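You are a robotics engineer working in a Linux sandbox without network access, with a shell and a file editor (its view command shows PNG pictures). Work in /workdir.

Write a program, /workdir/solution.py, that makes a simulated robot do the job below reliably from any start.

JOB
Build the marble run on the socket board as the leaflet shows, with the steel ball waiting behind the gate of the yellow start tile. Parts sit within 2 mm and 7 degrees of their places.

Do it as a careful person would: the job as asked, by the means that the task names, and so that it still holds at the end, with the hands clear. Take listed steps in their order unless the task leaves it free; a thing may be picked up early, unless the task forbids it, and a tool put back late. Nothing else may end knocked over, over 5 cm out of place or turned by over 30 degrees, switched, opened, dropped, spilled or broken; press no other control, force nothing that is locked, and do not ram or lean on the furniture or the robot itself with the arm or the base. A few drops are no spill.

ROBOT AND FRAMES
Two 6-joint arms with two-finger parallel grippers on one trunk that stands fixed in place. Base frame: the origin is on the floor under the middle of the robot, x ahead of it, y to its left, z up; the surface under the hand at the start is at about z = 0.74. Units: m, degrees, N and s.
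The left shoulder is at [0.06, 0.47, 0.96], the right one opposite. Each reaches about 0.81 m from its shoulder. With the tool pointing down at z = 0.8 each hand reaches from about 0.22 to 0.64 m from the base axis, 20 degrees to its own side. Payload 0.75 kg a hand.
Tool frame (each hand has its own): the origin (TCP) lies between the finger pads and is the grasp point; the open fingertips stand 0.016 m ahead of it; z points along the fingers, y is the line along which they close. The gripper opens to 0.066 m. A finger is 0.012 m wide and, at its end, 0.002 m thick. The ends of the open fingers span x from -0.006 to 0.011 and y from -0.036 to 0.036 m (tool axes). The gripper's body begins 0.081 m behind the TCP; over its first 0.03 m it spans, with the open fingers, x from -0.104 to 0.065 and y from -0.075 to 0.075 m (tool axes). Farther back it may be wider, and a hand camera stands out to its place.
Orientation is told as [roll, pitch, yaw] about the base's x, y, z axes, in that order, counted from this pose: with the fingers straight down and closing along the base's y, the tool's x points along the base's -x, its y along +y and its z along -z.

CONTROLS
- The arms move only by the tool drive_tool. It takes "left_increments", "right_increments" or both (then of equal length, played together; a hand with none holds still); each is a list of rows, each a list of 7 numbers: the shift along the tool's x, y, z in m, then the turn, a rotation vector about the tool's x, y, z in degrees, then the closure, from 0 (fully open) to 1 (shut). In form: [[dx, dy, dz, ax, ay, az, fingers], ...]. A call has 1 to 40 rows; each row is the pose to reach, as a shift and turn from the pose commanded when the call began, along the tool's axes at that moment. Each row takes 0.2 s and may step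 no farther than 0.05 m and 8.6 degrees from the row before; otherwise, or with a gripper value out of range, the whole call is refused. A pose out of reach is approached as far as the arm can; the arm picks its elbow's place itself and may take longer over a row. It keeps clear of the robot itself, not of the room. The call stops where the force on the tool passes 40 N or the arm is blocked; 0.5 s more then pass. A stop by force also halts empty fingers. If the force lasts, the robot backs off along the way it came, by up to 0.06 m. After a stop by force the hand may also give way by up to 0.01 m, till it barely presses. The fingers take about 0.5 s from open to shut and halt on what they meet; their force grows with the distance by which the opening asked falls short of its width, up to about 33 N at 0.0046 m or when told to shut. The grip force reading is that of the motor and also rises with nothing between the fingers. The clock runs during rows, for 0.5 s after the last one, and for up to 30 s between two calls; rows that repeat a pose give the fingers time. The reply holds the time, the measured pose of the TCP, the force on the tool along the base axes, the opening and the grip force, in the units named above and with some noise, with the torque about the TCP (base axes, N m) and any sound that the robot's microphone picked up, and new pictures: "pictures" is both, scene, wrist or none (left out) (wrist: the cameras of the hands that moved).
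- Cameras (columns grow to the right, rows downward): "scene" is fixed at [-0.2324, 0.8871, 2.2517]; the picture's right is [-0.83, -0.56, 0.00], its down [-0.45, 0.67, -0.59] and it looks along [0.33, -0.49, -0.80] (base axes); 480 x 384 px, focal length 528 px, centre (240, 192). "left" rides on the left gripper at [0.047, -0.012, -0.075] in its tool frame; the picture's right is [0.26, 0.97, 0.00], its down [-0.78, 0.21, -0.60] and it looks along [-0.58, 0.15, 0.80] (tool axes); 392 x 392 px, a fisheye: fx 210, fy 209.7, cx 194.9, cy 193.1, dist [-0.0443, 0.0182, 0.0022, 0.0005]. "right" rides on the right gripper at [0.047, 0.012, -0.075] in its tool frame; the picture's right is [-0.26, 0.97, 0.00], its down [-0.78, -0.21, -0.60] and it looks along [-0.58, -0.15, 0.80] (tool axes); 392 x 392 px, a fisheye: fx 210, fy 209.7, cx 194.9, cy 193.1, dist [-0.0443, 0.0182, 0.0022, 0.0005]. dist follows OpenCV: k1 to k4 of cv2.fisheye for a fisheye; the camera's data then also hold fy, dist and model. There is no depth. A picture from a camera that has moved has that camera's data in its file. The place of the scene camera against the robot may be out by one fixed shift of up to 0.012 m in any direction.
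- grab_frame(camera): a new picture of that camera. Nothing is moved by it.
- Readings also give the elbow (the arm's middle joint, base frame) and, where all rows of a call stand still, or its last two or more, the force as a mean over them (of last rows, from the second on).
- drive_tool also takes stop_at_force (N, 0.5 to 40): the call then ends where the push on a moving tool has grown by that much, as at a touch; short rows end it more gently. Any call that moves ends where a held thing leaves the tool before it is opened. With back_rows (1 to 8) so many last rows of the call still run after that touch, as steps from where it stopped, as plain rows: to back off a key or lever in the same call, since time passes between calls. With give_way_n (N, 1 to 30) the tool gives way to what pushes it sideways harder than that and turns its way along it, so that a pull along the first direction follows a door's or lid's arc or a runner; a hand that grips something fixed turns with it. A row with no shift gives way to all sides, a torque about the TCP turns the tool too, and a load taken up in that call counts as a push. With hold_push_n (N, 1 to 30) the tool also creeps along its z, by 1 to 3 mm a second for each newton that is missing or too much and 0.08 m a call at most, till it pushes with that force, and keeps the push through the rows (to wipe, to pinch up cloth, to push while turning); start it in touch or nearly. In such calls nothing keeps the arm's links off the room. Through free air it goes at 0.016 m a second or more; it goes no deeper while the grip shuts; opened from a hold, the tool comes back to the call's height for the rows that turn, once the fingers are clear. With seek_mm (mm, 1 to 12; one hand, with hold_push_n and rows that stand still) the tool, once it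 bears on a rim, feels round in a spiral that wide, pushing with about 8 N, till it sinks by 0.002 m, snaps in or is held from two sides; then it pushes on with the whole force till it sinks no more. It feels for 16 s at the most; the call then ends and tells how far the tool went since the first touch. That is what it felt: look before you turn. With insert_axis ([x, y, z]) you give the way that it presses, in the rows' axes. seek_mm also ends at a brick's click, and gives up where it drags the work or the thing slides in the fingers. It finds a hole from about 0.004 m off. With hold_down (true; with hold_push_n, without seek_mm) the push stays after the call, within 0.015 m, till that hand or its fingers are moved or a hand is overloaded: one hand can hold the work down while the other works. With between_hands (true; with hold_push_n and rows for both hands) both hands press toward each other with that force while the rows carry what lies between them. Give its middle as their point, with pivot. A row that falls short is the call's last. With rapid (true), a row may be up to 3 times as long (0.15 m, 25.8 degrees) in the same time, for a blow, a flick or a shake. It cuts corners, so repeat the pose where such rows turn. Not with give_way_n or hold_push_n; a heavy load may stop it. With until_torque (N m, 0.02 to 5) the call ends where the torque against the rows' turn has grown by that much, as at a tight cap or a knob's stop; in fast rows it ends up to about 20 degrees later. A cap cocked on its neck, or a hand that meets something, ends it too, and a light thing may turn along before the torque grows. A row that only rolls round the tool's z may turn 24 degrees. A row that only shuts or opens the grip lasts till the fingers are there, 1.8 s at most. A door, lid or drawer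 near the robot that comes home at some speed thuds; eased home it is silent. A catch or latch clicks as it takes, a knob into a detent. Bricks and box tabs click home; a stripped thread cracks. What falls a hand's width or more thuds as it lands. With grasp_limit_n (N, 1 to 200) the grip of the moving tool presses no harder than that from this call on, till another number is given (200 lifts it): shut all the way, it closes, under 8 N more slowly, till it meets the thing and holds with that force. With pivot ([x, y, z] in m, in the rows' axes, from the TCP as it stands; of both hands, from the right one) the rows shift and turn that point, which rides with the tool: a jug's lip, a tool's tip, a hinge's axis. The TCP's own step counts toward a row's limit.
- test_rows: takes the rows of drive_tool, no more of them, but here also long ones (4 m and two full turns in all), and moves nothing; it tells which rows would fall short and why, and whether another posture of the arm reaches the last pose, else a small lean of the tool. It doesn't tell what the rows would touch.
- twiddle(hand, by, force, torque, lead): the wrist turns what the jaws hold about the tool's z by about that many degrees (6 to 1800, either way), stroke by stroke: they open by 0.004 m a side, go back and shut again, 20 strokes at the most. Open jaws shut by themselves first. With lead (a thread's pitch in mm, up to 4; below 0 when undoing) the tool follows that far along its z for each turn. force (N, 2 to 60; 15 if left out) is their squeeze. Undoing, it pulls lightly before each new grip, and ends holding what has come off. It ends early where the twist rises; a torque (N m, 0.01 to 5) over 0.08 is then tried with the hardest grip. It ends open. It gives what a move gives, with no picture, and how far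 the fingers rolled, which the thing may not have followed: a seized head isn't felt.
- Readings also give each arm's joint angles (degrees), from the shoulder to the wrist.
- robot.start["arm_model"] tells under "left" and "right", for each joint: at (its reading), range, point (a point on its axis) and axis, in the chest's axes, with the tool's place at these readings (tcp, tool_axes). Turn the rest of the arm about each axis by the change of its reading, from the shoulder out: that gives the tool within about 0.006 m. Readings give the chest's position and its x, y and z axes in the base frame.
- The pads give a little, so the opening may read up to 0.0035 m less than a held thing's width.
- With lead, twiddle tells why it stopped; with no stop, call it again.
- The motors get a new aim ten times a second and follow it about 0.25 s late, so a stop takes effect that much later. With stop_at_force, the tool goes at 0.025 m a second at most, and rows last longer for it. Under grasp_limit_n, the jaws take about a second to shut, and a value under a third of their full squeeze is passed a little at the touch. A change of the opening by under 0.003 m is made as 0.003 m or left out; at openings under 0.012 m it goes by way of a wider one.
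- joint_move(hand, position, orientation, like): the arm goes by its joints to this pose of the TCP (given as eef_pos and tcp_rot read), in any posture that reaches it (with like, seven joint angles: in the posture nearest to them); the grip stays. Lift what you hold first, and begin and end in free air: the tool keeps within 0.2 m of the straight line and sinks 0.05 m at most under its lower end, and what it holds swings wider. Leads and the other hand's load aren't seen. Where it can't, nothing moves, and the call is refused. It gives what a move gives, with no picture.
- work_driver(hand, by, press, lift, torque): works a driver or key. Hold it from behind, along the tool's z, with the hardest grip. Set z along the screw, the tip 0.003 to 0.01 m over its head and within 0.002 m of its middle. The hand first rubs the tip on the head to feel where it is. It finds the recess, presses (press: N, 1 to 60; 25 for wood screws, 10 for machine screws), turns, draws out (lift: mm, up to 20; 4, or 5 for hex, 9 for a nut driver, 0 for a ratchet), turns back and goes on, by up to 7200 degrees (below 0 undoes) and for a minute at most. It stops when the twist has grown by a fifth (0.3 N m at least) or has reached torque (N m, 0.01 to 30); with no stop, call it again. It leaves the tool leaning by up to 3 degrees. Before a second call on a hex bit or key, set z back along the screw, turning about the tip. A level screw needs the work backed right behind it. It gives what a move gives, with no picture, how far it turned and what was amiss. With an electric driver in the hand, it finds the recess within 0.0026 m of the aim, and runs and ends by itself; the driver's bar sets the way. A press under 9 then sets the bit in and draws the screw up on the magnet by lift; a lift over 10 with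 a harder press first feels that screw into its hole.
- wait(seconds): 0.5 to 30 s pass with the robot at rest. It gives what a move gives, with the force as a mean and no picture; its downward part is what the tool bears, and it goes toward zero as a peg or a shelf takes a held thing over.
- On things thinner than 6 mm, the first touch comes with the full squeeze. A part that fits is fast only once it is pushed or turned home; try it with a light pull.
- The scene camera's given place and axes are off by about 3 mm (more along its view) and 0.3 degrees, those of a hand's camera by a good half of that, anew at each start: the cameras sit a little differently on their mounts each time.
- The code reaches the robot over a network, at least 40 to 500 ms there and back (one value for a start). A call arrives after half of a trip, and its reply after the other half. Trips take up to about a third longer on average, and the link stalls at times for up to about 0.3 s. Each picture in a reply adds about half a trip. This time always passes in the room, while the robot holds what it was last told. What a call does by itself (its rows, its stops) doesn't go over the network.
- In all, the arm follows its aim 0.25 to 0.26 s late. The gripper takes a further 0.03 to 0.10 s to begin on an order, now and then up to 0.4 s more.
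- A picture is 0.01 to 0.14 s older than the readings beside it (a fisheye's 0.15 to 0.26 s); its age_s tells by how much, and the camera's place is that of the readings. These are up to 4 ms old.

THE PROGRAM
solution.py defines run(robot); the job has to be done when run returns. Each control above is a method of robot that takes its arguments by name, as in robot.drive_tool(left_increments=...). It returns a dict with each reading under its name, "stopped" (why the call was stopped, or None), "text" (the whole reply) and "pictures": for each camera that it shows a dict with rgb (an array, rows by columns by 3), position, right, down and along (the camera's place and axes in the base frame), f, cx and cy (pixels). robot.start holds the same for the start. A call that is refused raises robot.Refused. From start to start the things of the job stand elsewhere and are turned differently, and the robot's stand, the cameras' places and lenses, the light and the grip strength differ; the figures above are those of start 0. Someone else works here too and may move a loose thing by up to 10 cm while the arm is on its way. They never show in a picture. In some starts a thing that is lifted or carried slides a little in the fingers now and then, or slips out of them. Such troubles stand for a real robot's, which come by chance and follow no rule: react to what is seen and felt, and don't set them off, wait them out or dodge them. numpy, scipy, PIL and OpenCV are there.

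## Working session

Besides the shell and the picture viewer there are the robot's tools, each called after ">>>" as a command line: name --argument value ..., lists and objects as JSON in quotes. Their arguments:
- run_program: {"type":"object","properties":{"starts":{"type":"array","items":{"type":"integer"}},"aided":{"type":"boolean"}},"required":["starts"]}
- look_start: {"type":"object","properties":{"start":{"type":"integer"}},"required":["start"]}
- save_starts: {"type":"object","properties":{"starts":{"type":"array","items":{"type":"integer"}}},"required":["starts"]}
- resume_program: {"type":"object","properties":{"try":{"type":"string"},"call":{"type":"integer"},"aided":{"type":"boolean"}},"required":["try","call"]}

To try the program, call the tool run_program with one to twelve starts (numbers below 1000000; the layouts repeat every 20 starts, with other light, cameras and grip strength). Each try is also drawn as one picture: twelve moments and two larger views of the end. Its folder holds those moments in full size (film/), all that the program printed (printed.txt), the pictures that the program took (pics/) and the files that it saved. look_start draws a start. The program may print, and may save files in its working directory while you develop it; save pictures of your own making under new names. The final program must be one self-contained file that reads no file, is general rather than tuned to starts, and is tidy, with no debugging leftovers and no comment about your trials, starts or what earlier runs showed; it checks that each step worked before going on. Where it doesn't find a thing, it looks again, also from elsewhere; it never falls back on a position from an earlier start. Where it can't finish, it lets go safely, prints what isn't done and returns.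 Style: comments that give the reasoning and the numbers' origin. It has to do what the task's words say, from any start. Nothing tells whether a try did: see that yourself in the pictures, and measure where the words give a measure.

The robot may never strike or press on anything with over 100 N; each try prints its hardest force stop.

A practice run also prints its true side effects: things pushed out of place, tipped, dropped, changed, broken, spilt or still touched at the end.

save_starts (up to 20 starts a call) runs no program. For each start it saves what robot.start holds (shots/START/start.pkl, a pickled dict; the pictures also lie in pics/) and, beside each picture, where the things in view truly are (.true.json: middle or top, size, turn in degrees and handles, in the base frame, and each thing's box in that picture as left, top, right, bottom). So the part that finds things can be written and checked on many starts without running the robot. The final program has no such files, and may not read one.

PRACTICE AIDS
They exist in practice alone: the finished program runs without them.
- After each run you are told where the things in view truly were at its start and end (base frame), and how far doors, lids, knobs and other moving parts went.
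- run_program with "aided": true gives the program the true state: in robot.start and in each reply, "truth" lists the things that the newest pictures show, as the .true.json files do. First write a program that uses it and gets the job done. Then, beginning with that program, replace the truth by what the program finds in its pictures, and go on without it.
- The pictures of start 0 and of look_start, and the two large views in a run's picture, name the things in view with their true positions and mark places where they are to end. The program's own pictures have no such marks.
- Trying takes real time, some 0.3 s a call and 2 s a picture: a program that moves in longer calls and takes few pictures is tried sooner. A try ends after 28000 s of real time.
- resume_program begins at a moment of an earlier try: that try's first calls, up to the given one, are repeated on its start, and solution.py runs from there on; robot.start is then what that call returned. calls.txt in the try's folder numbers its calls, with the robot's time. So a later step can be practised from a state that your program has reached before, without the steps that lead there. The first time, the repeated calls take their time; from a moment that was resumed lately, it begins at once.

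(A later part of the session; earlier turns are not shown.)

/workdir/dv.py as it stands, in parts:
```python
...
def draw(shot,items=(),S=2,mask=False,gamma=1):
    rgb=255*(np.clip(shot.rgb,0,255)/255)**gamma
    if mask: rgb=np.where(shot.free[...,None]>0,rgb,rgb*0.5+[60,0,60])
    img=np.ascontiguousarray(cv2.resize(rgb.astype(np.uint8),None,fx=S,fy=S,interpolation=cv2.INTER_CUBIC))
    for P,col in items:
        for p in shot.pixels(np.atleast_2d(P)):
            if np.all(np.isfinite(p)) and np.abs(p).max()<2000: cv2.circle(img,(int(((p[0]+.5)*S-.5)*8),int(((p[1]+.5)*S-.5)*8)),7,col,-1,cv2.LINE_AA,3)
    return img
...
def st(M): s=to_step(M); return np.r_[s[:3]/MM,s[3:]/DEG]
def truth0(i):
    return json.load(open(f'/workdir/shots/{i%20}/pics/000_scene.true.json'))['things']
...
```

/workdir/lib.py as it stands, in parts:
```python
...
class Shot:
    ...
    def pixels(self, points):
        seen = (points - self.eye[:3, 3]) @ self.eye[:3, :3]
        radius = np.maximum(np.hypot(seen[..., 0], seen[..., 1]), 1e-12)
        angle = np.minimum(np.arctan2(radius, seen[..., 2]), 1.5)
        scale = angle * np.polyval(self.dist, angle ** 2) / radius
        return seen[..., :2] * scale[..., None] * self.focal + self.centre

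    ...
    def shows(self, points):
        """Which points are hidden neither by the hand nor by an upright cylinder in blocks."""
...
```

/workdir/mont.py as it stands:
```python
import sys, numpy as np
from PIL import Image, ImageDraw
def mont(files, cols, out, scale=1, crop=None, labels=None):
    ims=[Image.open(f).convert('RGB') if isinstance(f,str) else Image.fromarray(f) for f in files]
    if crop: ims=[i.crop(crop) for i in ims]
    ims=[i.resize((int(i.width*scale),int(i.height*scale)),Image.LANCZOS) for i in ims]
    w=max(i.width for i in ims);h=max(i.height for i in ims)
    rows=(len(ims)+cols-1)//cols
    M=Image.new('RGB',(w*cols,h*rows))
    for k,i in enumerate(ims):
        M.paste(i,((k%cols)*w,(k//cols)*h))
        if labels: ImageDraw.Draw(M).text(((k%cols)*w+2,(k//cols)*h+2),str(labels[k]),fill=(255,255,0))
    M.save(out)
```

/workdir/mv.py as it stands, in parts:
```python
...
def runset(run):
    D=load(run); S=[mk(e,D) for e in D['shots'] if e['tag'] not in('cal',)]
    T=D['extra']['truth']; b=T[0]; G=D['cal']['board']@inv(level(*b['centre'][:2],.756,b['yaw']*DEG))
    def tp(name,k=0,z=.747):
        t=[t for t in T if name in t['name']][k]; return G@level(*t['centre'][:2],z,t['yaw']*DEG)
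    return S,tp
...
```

```bash
cd /workdir; cat dev.py x4.py dv.py; cat m3.py mv.py
```

```text
# ---- development harness
import pickle, time, traceback
LOG=[]; SHOTS=[]; TAG=['']
class Logged:
    def __init__(s,r): s.r=r; s.start=r.start; s.Refused=r.Refused; s.clock=0; s.truth={}; s.n=0
    def __getattr__(s,name):
        def f(**k):
            o=getattr(s.r,name)(**k); s.n+=1; s.clock=o.get('clock',s.clock)
            LOG.append((s.n,name,TAG[0],k,{a:b for a,b in o.items() if a not in('pictures','text')}))
            return o
        return f
_look=Arm.look
def look(self):
    shot=_look(self); p=self.picture
    SHOTS.append(dict(n=self.robot.n,tag=TAG[0],side=self.side,q=self.q.copy(),gap=self.gap,tool=self.tool,mount=self.mount,board=self.calibration.board if self.calibration.places else None,
        pic={k:v for k,v in p.items() if k!='rgb'},png=cv2.imencode('.png',np.asarray(p['rgb']))[1].tobytes()))
    return shot
Arm.look=look
MOVES=[]
_follow=Arm.follow
def follow(self,path):
    q0=self.q.copy(); _follow(self,path); MOVES.append((self.side,q0,np.array(path),self.q.copy()))
Arm.follow=follow
EXTRA={}
def dump(cal=None):
    pickle.dump(dict(log=LOG,shots=SHOTS,moves=MOVES,extra=EXTRA,cal=None if cal is None else dict(faults={s:cal.linkage[s].faults for s in SIDE},board=cal.board if cal.places else None,sightings=[tuple(x) for x in cal.sightings])),open('log.pkl','wb'))
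def st(M): s=to_step(M); return np.r_[s[:3]/MM,s[3:]/DEG]
np.set_printoptions(precision=1,suppress=True,linewidth=200)
def things(robot):
    t=robot.start['truth']; t=t['things'] if isinstance(t,dict) else t
    return t
PINCH=shift(3.6*MM,0,16.3*MM)
def grasp_pose(part,heading,tilt,h=None):
    h=4*MM+2*MM*np.sin(abs(tilt)) if h is None else h
    return part@level(0,0,h,heading-yaw_of(part))@turn('y',-tilt)@DOWN@inv(PINCH)
def run(robot):
    robot=Logged(robot); c=Cell(robot); a,R=c.arms['left'],c.arms['right']
    try:
        c.park(R); TAG[0]='cal'; c.calibrate(a)
        T=things(robot); b=[t for t in T if 'board' in t['name']][0]; EXTRA['truth']=T
        G=c.board@inv(level(*b['centre'][:2],.756,b['yaw']*DEG))
        t=[t for t in T if 'riser' in t['name']][3]; P=G@level(*t['centre'][:2],.747,t['yaw']*DEG)
        seat=c.board@shift(*SOCKETS[1]); hd=bearing('left',seat[:3,3]); tilt=10*DEG
        h0=bearing('left',P[:3,3]); h0+=wrap(hd-yaw_of(seat)+yaw_of(P)-h0,60*DEG)
        def pick(P,h0,search=True):
            g=grasp_pose(P,h0,tilt); a.follow(a.sweep(a.tool,shift(z=.02)@g)); TAG[0]='pre'
            f=locate(a.look(),RISER,P,4*MM,search); P=f.pose; g=grasp_pose(P,h0,tilt); a.move(g,speed=.05); e=st(inv(g)@a.tool)
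            a.set_gap(0); a.move(shift(z=.015)@a.tool,speed=.05); TAG[0]='held'; s=a.look()
            f2=locate(s,RISER,a.tool@inv(g)@P,3*MM,loose=slack(3,3,5,5)); print('pick',f.matched,f.shown,'miss',e[:3],'gap',a.gap,f2.matched,f2.shown,'held',st(inv(a.tool@inv(g)@P)@f2.pose))
            return inv(a.tool)@f2.pose
        def rel(guess,tag):
            TAG[0]=tag; s=a.look(); f=locate(s,RISER,guess,3*MM,loose=slack(3,3,5,5)); s.blocks=[(f.pose[:2,3],.025,f.pose[2,3]-.003,f.pose[2,3]+.011)]
            fb=fit_edges(s,c.board,SOCKET_EDGES,slack(1,1,.2,.2)); d=inv(fb.pose@shift(*SOCKETS[1]))@f.pose
            d=d@turn('z',wrap(yaw_of(d),60*DEG)-yaw_of(d)); return f.pose,st(d),fb.pose
        held=pick(P,h0); a.move(shift(z=.02)@a.tool)
        def goal(dx,dy,dyaw,B):
            g=B@shift(*SOCKETS[1])@level(dx*MM,dy*MM,PEG,dyaw*DEG); y=wrap(yaw_of(a.tool@held)+hd-yaw_of(a.tool@DOWN)-yaw_of(g),2*np.pi)
            return g@turn('z',y-wrap(y,60*DEG))
        a.follow(a.sweep(a.tool,shift(z=.02)@goal(0,0,0,c.board)@inv(held)))
        B=c.board; W=np.array([.35*MM,1*DEG,1*DEG])
        for dx,dy,dyaw in ((0,0,0),(1,0,0),(0,1,0),(-1.5,0,0),(0,-1.5,0),(2,0,0),(0,2.2,0),(-3,0,0),(0,0,4),(0,0,8),(0,0,14)):
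            g=goal(dx,dy,dyaw,B); a.move(shift(z=4*MM)@g@inv(held),speed=.05); n=robot.n
            p,d0,B=rel(a.tool@held,'above'); held=inv(a.tool)@p; g=goal(dx,dy,dyaw,B)
            ok=a.line_up(held,g,W); n=robot.n-n-1; q0=a.q.copy()
            a.lower((a.tool@held)[2,3]-g[2,3]+PEG+5*MM); p,d1,_=rel(a.tool@held,'pressed')
            print('press',dx,dy,dyaw,ok,n,'seen',d1,'read',st(inv(B@shift(*SOCKETS[1]))@a.tool@held)[:3],'dq',np.round((a.q-q0)/DEG,2).tolist(),'slip',st(inv(a.tool@held)@p)[2:5])
            a.move(shift(z=9*MM)@a.tool,speed=.05)
        for dx,dy,dyaw in ((0,0,0),(1,0,0),(0,-1.5,0),(2,0,0),(0,0,7)):
            g=goal(dx,dy,dyaw,B); a.move(shift(z=1.5*MM)@g@inv(held),speed=.05)
            p,d0,B=rel(a.tool@held,'above'); held=inv(a.tool)@p; g=shift(z=(p[2,3]-B[2,3]-PEG))@goal(dx,dy,dyaw,B)
            ok=a.line_up(held,g,W); d0=st(inv(B@shift(*SOCKETS[1]))@a.tool@held)[:3]
            a.set_gap(.058); p,d1,_=rel(shift(z=-3*MM)@a.tool@held,'dropped'); print('drop',dx,dy,dyaw,ok,d0,'->',d1)
            held=pick(p,hd,False)
    except Exception: traceback.print_exc()
    finally: dump(c.calibration)
from lib import *
import pickle, json, glob, sys
from mont import mont
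np.set_printoptions(precision=2,suppress=True,linewidth=200)
def draw(shot,items=(),S=2,mask=False,gamma=1):
    rgb=255*(np.clip(shot.rgb,0,255)/255)**gamma
    if mask: rgb=np.where(shot.free[...,None]>0,rgb,rgb*0.5+[60,0,60])
    img=np.ascontiguousarray(cv2.resize(rgb.astype(np.uint8),None,fx=S,fy=S,interpolation=cv2.INTER_CUBIC))
    for P,col in items:
        for p in shot.pixels(np.atleast_2d(P)):
            if np.all(np.isfinite(p)) and np.abs(p).max()<2000: cv2.circle(img,(int(((p[0]+.5)*S-.5)*8),int(((p[1]+.5)*S-.5)*8)),7,col,-1,cv2.LINE_AA,3)
    return img
def plan(shot,pose,reach,cell=0.15e-3,grid=0.005,gamma=1,gain=1):
    ticks=np.arange(-round(reach/cell),round(reach/cell)+1)*cell; x,y=np.meshgrid(ticks,-ticks)
    img=shot.sample(shot.pixels(carry(pose,np.dstack([x,y,0*x]))),how=cv2.INTER_CUBIC)
    img=np.ascontiguousarray((255*np.clip(img*gain/255,0,1)**gamma).astype(np.uint8)); c=len(ticks)//2
    if grid:
        n=int(reach/grid)
        for i in range(-n,n+1):
            for j in range(-n,n+1): cv2.circle(img,(c+int(round(i*grid/cell)),c+int(round(j*grid/cell))),1,(255,0,0) if i==0 or j==0 else (255,0,255),-1)
    return img
def overlay(img,shot,pose,reach,P,col=(0,255,0)):
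    d=np.atleast_2d(P)-shot.eye[:3,3]; I=inv(pose); e=carry(I,shot.eye[:3,3]); d=d@I[:3,:3].T; q=e-d*(e[2]/d[:,2:])
    c=img.shape[0]//2; cell=reach/c
    for p in q: cv2.circle(img,(int((c+p[0]/cell)*8),int((c-p[1]/cell)*8)),8,col,-1,cv2.LINE_AA,3)
    return img
def st(M): s=to_step(M); return np.r_[s[:3]/MM,s[3:]/DEG]
def truth0(i):
    return json.load(open(f'/workdir/shots/{i%20}/pics/000_scene.true.json'))['things']
def load(run):
    D=pickle.load(open(glob.glob(f'/workdir/runs/{run}/log.pkl')[0],'rb')); return D
def mk(e,D=None):
    p={**e['pic'],'rgb':cv2.imdecode(np.frombuffer(e['png'],np.uint8),1)}
    tool=e['tool'] if D is None else Linkage(e['side'],D['cal']['faults'][e['side']]).tool(e['q'])
    s=Shot(p,tool@e['mount']); mask_hand(s,tool,e['gap']); s.tool=tool; s.tag=e['tag']; s.n=e['n']; s.gap=e['gap']; s.side=e['side']; return s
from mv import *
A=[runset('008_start21'),runset('008_start42')]
def L(a,b,n,c=(0,1,0),g=ANY): return line(np.array(a)*MM,np.array(b)*MM,c,g,n)
def rail(half):
  def f(p,eye):
    x0,x1,zp,c0,c1,yo,zt,zb,yr,rr,xe,zr=p; E=[]
    for sx in (-1,1):
        for x,sg in ((half-x0,1),(half-x1,-1)):
            faces=(eye[0]/MM-sx*x)*sx*sg>0
            E.append(L((sx*x,-2.3,zp-(0 if not faces else 0)),(sx*x,2.3,zp),3,(-sx*sg,0,0),BRIGHT))
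        for sy in (-1,1):
            near=eye[1]/MM*sy>yo
            E.append(L((sx*(half-c0-1),sy*yo,zb if near else zt),(sx*(half-c1+1),sy*yo,zb if near else zt),5,(0,-sy,0),BRIGHT))
            for x,sg in ((half-c0,1),(half-c1,-1)):
                if (eye[0]/MM-sx*x)*sx*sg<0 or abs(eye[1])>.02: E.append(L((sx*x,sy*(yo-1),zt),(sx*x,sy*(yo-.6),zt),1,(-sx*sg,0,0),BRIGHT))
    for sy in (-1,1):
        d=np.array([eye[1]/MM-sy*yr,eye[2]/MM]); d=d/norm(d); n=np.array([d[1],-d[0]])
        for s in (-1,1):
            y,z=np.array([sy*yr,zr])+s*rr*n; E.append(L((-9,y,z),(9,y,z),6,(0,-s,0),BRIGHT))
        for sx in (-1,1): E.append(L((sx*(half+xe),sy*yr-.3,zr),(sx*(half+xe),sy*yr+.3,zr),1,(-sx,0,0),BRIGHT))
    return joined(E)
  return f
f=rail(37)
gs=[(tp('short',k,.7545),[S[v] for v in vs]) for S,tp in A for k,vs in ((0,(14,15,17)),(1,(18,19,17)))]
def frozen(p,eye,c={}): return f(p,eye)
p,PS=multi(gs,f,[9,17.5,-1.5,7.5,19.5,8.1,2.5,-3,5,1.4,0,0],spans=(2,2,1.5,1.5),faint=8)
mont(sheet(p,PS[:8],f,.042,0,.1e-3,rows=(270,570)),2,'v/a.png')
from dv import *
from scipy.optimize import least_squares
def multi(groups,model,p0,free=None,spans=(4,3,2,1.5),faint=5,sig=1.0):
    """groups: list of (pose, shots); model(p,eye)->Edges ; p in mm"""
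    p0=np.array(p0,float); n=len(p0); x=np.r_[p0,np.zeros(3*len(groups)),0,np.zeros(3*sum(len(g[1]) for g in groups))]
    def poses(x):
        k=n+3*len(groups)+1
        for g,(P,shots) in enumerate(groups):
            Q=P@level(x[n+3*g]*MM,x[n+3*g+1]*MM,0,x[n+3*g+2]*DEG)
            for s in shots: yield s,shift(*x[k:k+3]*MM)@Q; k+=3
    for span in spans:
        obs=[]
        for s,Q in poses(x):
            eye=carry(inv(Q),s.eye[:3,3]); E=model(x[:n],eye).at(Q); f,nn,h,r=nearest_steps(s,E,span); obs.append((eye,f,nn,(h>faint)&s.shows(E.points),r))
        def res(x):
            R=[(((f-s.pixels(carry(Q,model(x[:n],eye).points)))*nn).sum(1)+x[n+3*len(groups)]*r)[ok] for (s,Q),(eye,f,nn,ok,r) in zip(poses(x),obs)]
            return np.r_[np.concatenate(R),(x[:n]-p0)*0.1/sig,x[n+3*len(groups)+1:]*1.5]
        r=least_squares(res,x,loss='cauchy',f_scale=max(.35,span/4),max_nfev=8); x=r.x
    J=r.jac; sd=np.sqrt(np.diag(np.linalg.pinv(J.T@J)))*0.3
    print('p',x[:n],'\nsd',sd[:n],'poses',x[n:n+3*len(groups)],'glow %.2f'%x[n+3*len(groups)],'med %.2f'%np.median(np.abs(r.fun)))
    return x[:n],list(poses(x))
def runset(run):
    D=load(run); S=[mk(e,D) for e in D['shots'] if e['tag'] not in('cal',)]
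    T=D['extra']['truth']; b=T[0]; G=D['cal']['board']@inv(level(*b['centre'][:2],.756,b['yaw']*DEG))
    def tp(name,k=0,z=.747):
        t=[t for t in T if name in t['name']][k]; return G@level(*t['centre'][:2],z,t['yaw']*DEG)
    return S,tp
def sheet(p,PS,model,reach,z,cell=0.16e-3,gamma=1,rows=None):
    ims=[]
    for s,Q in PS:
        im=plan(s,Q@shift(z=z),reach,cell,grid=0,gamma=gamma); overlay(im,s,Q@shift(z=z),reach,carry(Q,model(p,carry(inv(Q),s.eye[:3,3])).points)); ims.append(im if rows is None else im[rows[0]:rows[1]])
    return ims
```

View /workdir/start0/pics/000_scene.png

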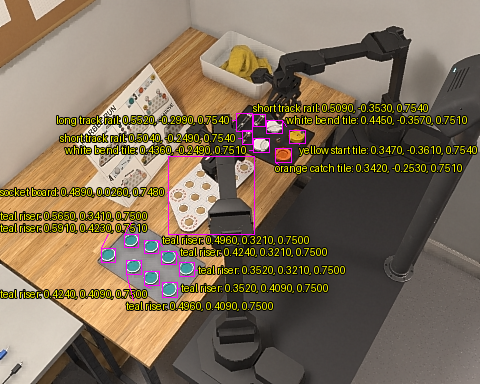

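```bash
cd /workdir; cat mont.py; cat x3.py; cat geo.py; python3 - <<'E'
from mv import *
S,tp=runset('008_start21')
mont([draw(S[i],S=1) for i in (0,1,2,5,11,14,15,16,17,18,20,21)],4,'v/a.png')
for i in (0,1,2,5,11,14,15,16,17,18,20,21): print(i,S[i].tag,S[i].side,st(S[i].tool)[:3])
print(json.dumps(truth0(0))[:3000])
E
```

```text
import sys, numpy as np
from PIL import Image, ImageDraw
def mont(files, cols, out, scale=1, crop=None, labels=None):
    ims=[Image.open(f).convert('RGB') if isinstance(f,str) else Image.fromarray(f) for f in files]
    if crop: ims=[i.crop(crop) for i in ims]
    ims=[i.resize((int(i.width*scale),int(i.height*scale)),Image.LANCZOS) for i in ims]
    w=max(i.width for i in ims);h=max(i.height for i in ims)
    rows=(len(ims)+cols-1)//cols
    M=Image.new('RGB',(w*cols,h*rows))
    for k,i in enumerate(ims):
        M.paste(i,((k%cols)*w,(k//cols)*h))
        if labels: ImageDraw.Draw(M).text(((k%cols)*w+2,(k//cols)*h+2),str(labels[k]),fill=(255,255,0))
    M.save(out)
def run(robot):
    robot=Logged(robot); c=Cell(robot); L,R=c.arms['left'],c.arms['right']
    try:
        c.park(R); TAG[0]='cal'; c.calibrate(L); L.move(shift(z=.1)@L.tool); c.park(L); c.calibrate(R)
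        for s in SIDE: print(np.r_[c.calibration.linkage[s].faults[:10]/DEG,c.calibration.linkage[s].faults[10:13]/MM,c.calibration.linkage[s].faults[13:]/DEG],st(inv(nominal_mount(s))@c.arms[s].mount))
        T=things(robot); b=[t for t in T if 'board' in t['name']][0]; EXTRA['truth']=T
        G=c.board@inv(level(*b['centre'][:2],.756,b['yaw']*DEG)); print('board',st(c.board),b['centre'],b['yaw'],robot.clock)
        def visit(a,t,views):
            p=carry(G,[*t['centre'][:2],.757]); TAG[0]=t['name']
            for up,tw,tilt in views:
                a.follow(a.sweep(a.tool,c.reachable_view(a,p+[0,0,up],tw*DEG,tilt*DEG))); a.look()
        R.move(shift(z=.06)@R.tool)
        TAG[0]='survey'
        for a,p in ((R,(.40,-.3,.93)),(R,(.5,-.3,.93))): a.follow(a.sweep(a.tool,tool_pose(p,0,10*DEG))); a.look()
        for t in T:
            if 'tile' in t['name']: visit(R,t,((.045,0,0),(.04,70,20),(.04,-70,20)))
        for t in T:
            if 'rail' in t['name']: visit(R,t,((.04,(t['yaw']+180)%180-bearing('right',t['centre'])/DEG,0),(.04,0,20)))
        R.move(shift(z=.1)@R.tool); c.park(R)
        TAG[0]='survey'
        for a,p in ((L,(.40,.33,.93)),(L,(.52,.33,.93))): a.follow(a.sweep(a.tool,tool_pose(p,0,10*DEG))); a.look()
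        for t in [t for t in T if 'riser' in t['name']][::3]: visit(L,t,((.04,0,0),(.04,20,25)))
    except Exception: traceback.print_exc()
    finally: dump(c.calibration)
import numpy as np, pickle, json
def load(i): return pickle.load(open(f'/workdir/shots/{i}/start.pkl','rb'))
def ray(p,uv):
    uv=np.atleast_2d(uv).astype(float)
    x=(uv[:,0]-p['cx'])/p['f']; y=(uv[:,1]-p['cy'])/p.get('fy',p['f'])
    if p.get('model')=='fisheye':
        td=np.hypot(x,y); t=td.copy(); k=p['dist']
        for _ in range(8):
            t2=t*t; t=td/(1+t2*(k[0]+t2*(k[1]+t2*(k[2]+t2*k[3]))))
        s=np.sin(t)/np.maximum(td,1e-9); d=np.c_[x*s,y*s,np.cos(t)]
    else: d=np.c_[x,y,np.ones(len(x))]
    return d@np.array([p['right'],p['down'],p['along']])
def onz(p,uv,z):
    d=ray(p,uv); o=np.array(p['position']); return o+d*((z-o[2])/d[:,2])[:,None]
0 survey right [ 400.61 -300.23  931.8 ]
1 survey right [ 499.04 -300.64  929.33]
2 yellow start tile right [ 397.18 -392.43  806.64]
5 white bend tile right [ 488.72 -280.8   803.75]
11 orange catch tile right [ 393.68 -283.82  804.26]
14 short track rail right [ 555.51 -281.85  798.76]
15 short track rail right [ 555.06 -281.52  795.1 ]
16 long track rail right [ 603.69 -333.37  798.18]
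17 long track rail right [ 602.19 -332.05  794.03]
18 short track rail right [ 558.19 -385.9   797.41]
20 survey left [402.86 329.44 931.16]
21 survey left [519.85 331.29 931.28]
[{"name": "socket board", "centre": [0.489, 0.026, 0.748], "size": [0.371, 0.176, 0.016], "yaw": -94.0, "tilt": 0, "foot_top_z": [0.74, 0.756], "box": [168, 156, 254, 234]}, {"name": "teal riser", "centre": [0.352, 0.409, 0.75], "size": [0.045, 0.045, 0.013], "yaw": -83.0, "tilt": 0, "foot_top_z": [0.744, 0.757], "box": [162, 282, 177, 297]}, {"name": "teal riser", "centre": [0.352, 0.321, 0.75], "size": [0.045, 0.045, 0.013], "yaw": -101.0, "tilt": 0, "foot_top_z": [0.744, 0.757], "box": [179, 262, 194, 276]}, {"name": "teal riser", "centre": [0.424, 0.409, 0.75], "size": [0.045, 0.045, 0.013], "yaw": -70.0, "tilt": 0, "foot_top_z": [0.744, 0.757], "box": [144, 271, 159, 285]}, {"name": "teal riser", "centre": [0.424, 0.321, 0.75], "size": [0.045, 0.045, 0.013], "yaw": -87.0, "tilt": 0, "foot_top_z": [0.744, 0.757], "box": [161, 251, 176, 264]}, {"name": "teal riser", "centre": [0.496, 0.409, 0.75], "size": [0.045, 0.045, 0.013], "yaw": -106.0, "tilt": 0, "foot_top_z": [0.744, 0.757], "box": [126, 260, 141, 274]}, {"name": "teal riser", "centre": [0.496, 0.321, 0.75], "size": [0.045, 0.045, 0.013], "yaw": -78.0, "tilt": 0, "foot_top_z": [0.744, 0.757], "box": [144, 240, 158, 253]}, {"name": "teal riser", "centre": [0.591, 0.423, 0.751], "size": [0.045, 0.045, 0.013], "yaw": -98.0, "tilt": 4, "foot_top_z": [0.743, 0.759], "box": [101, 248, 115, 262]}, {"name": "teal riser", "centre": [0.565, 0.341, 0.75], "size": [0.045, 0.045, 0.013], "yaw": 95.0, "tilt": 0, "foot_top_z": [0.744, 0.757], "box": [124, 234, 138, 247]}, {"name": "yellow start tile", "centre": [0.347, -0.361, 0.754], "size": [0.059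, 0.06, 0.019], "yaw": -13.0, "tilt": 0, "foot_top_z": [0.744, 0.763], "box": [289, 130, 305, 143]}, {"name": "white bend tile", "centre": [0.436, -0.249, 0.751], "size": [0.059, 0.06, 0.013], "yaw": 77.0, "tilt": 0, "foot_top_z": [0.744, 0.757], "box": [253, 138, 269, 152]}, {"name": "white bend tile", "centre": [0.445, -0.357, 0.751], "size": [0.059, 0.06, 0.013], "yaw": 12.0, "tilt": 0, "foot_top_z": [0.744, 0.757], "box": [266, 120, 282, 133]}, {"name": "orange catch tile", "centre": [0.342, -0.253, 0.751], "size": [0.059, 0.06, 0.013], "yaw": -123.0, "tilt": 0, "foot_top_z": [0.744, 0.757], "box": [275, 148, 291, 162]}, {"name": "short track rail", "centre": [0.504, -0.249, 0.754], "size": [0.074, 0.016, 0.006], "yaw": -88.0, "tilt": 0, "foot_top_z": [0.751, 0.757], "box": [242, 130, 252, 144]}, {"name": "long track rail", "centre": [0.552, -0.299, 0.754], "size": [0.134, 0.016, 0.006], "yaw": -88.0, "tilt": 0, "foot_top_z": [0.751, 0.757], "box": [236, 113, 252, 131]}, {"name": "short track rail", "centre": [0.509, -0.353, 0.754], "size": [0.074, 0.016, 0.006], "yaw": -88.0, "tilt": 0, "foot_top_z": [0.751, 0.757], "box": [253, 114, 265, 126]}]
```

View /workdir/v/a.png

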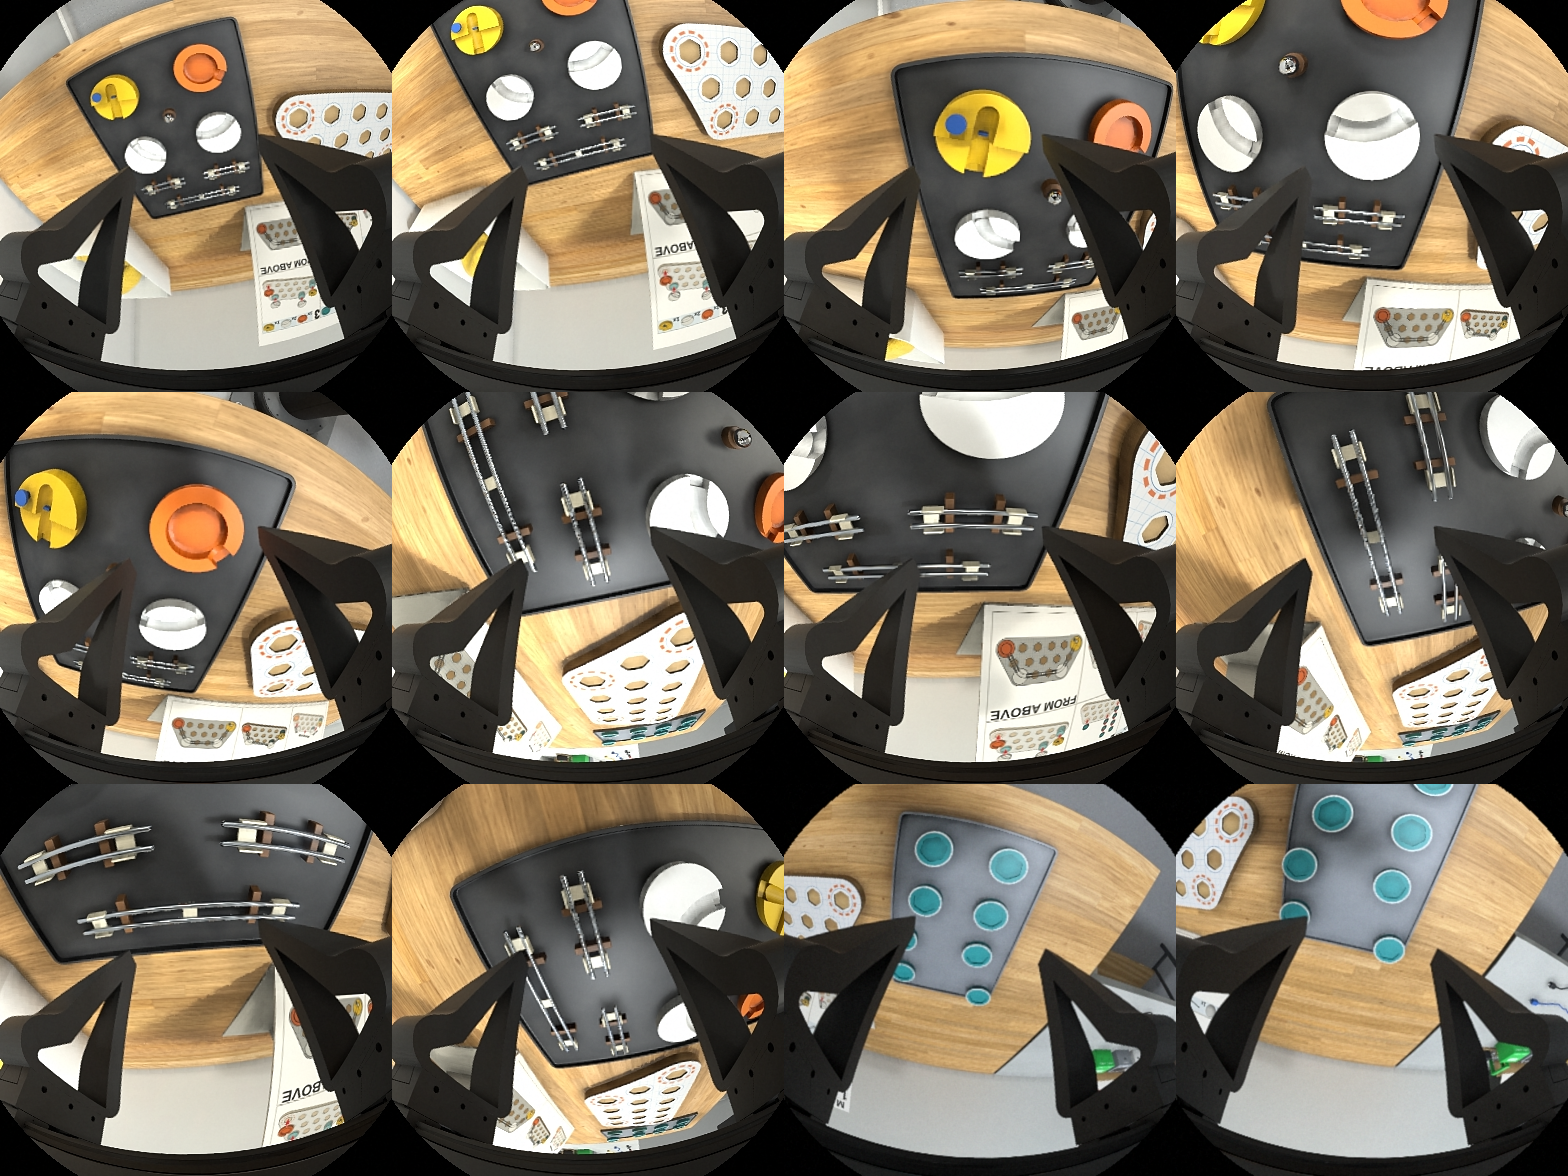

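```bash
cd /workdir; python3 - <<'E'
from mv import *
ims=[]
for run in ('008_start21','008_start42'):
    S,tp=runset(run)
    c=np.mean([tp(n,k)[:3,3] for n,k in (('yellow',0),('bend',0),('bend',1),('orange',0))],0); c[2]=.762
    for i,s in enumerate(S[:20]):
        if s.shows(c[None])[0] and len(ims)<(12 if run.endswith('21') else 24):
            p=s.pixels(c[None])[0].astype(int); 
            if p.min()>30 and p.max()<360: ims.append(cv2.resize(s.rgb[p[1]-30:p[1]+30,p[0]-30:p[0]+30].astype(np.uint8),None,fx=4,fy=4,interpolation=cv2.INTER_CUBIC))
mont(ims,6,'v/a.png')
E
```

```text
(no output)
```

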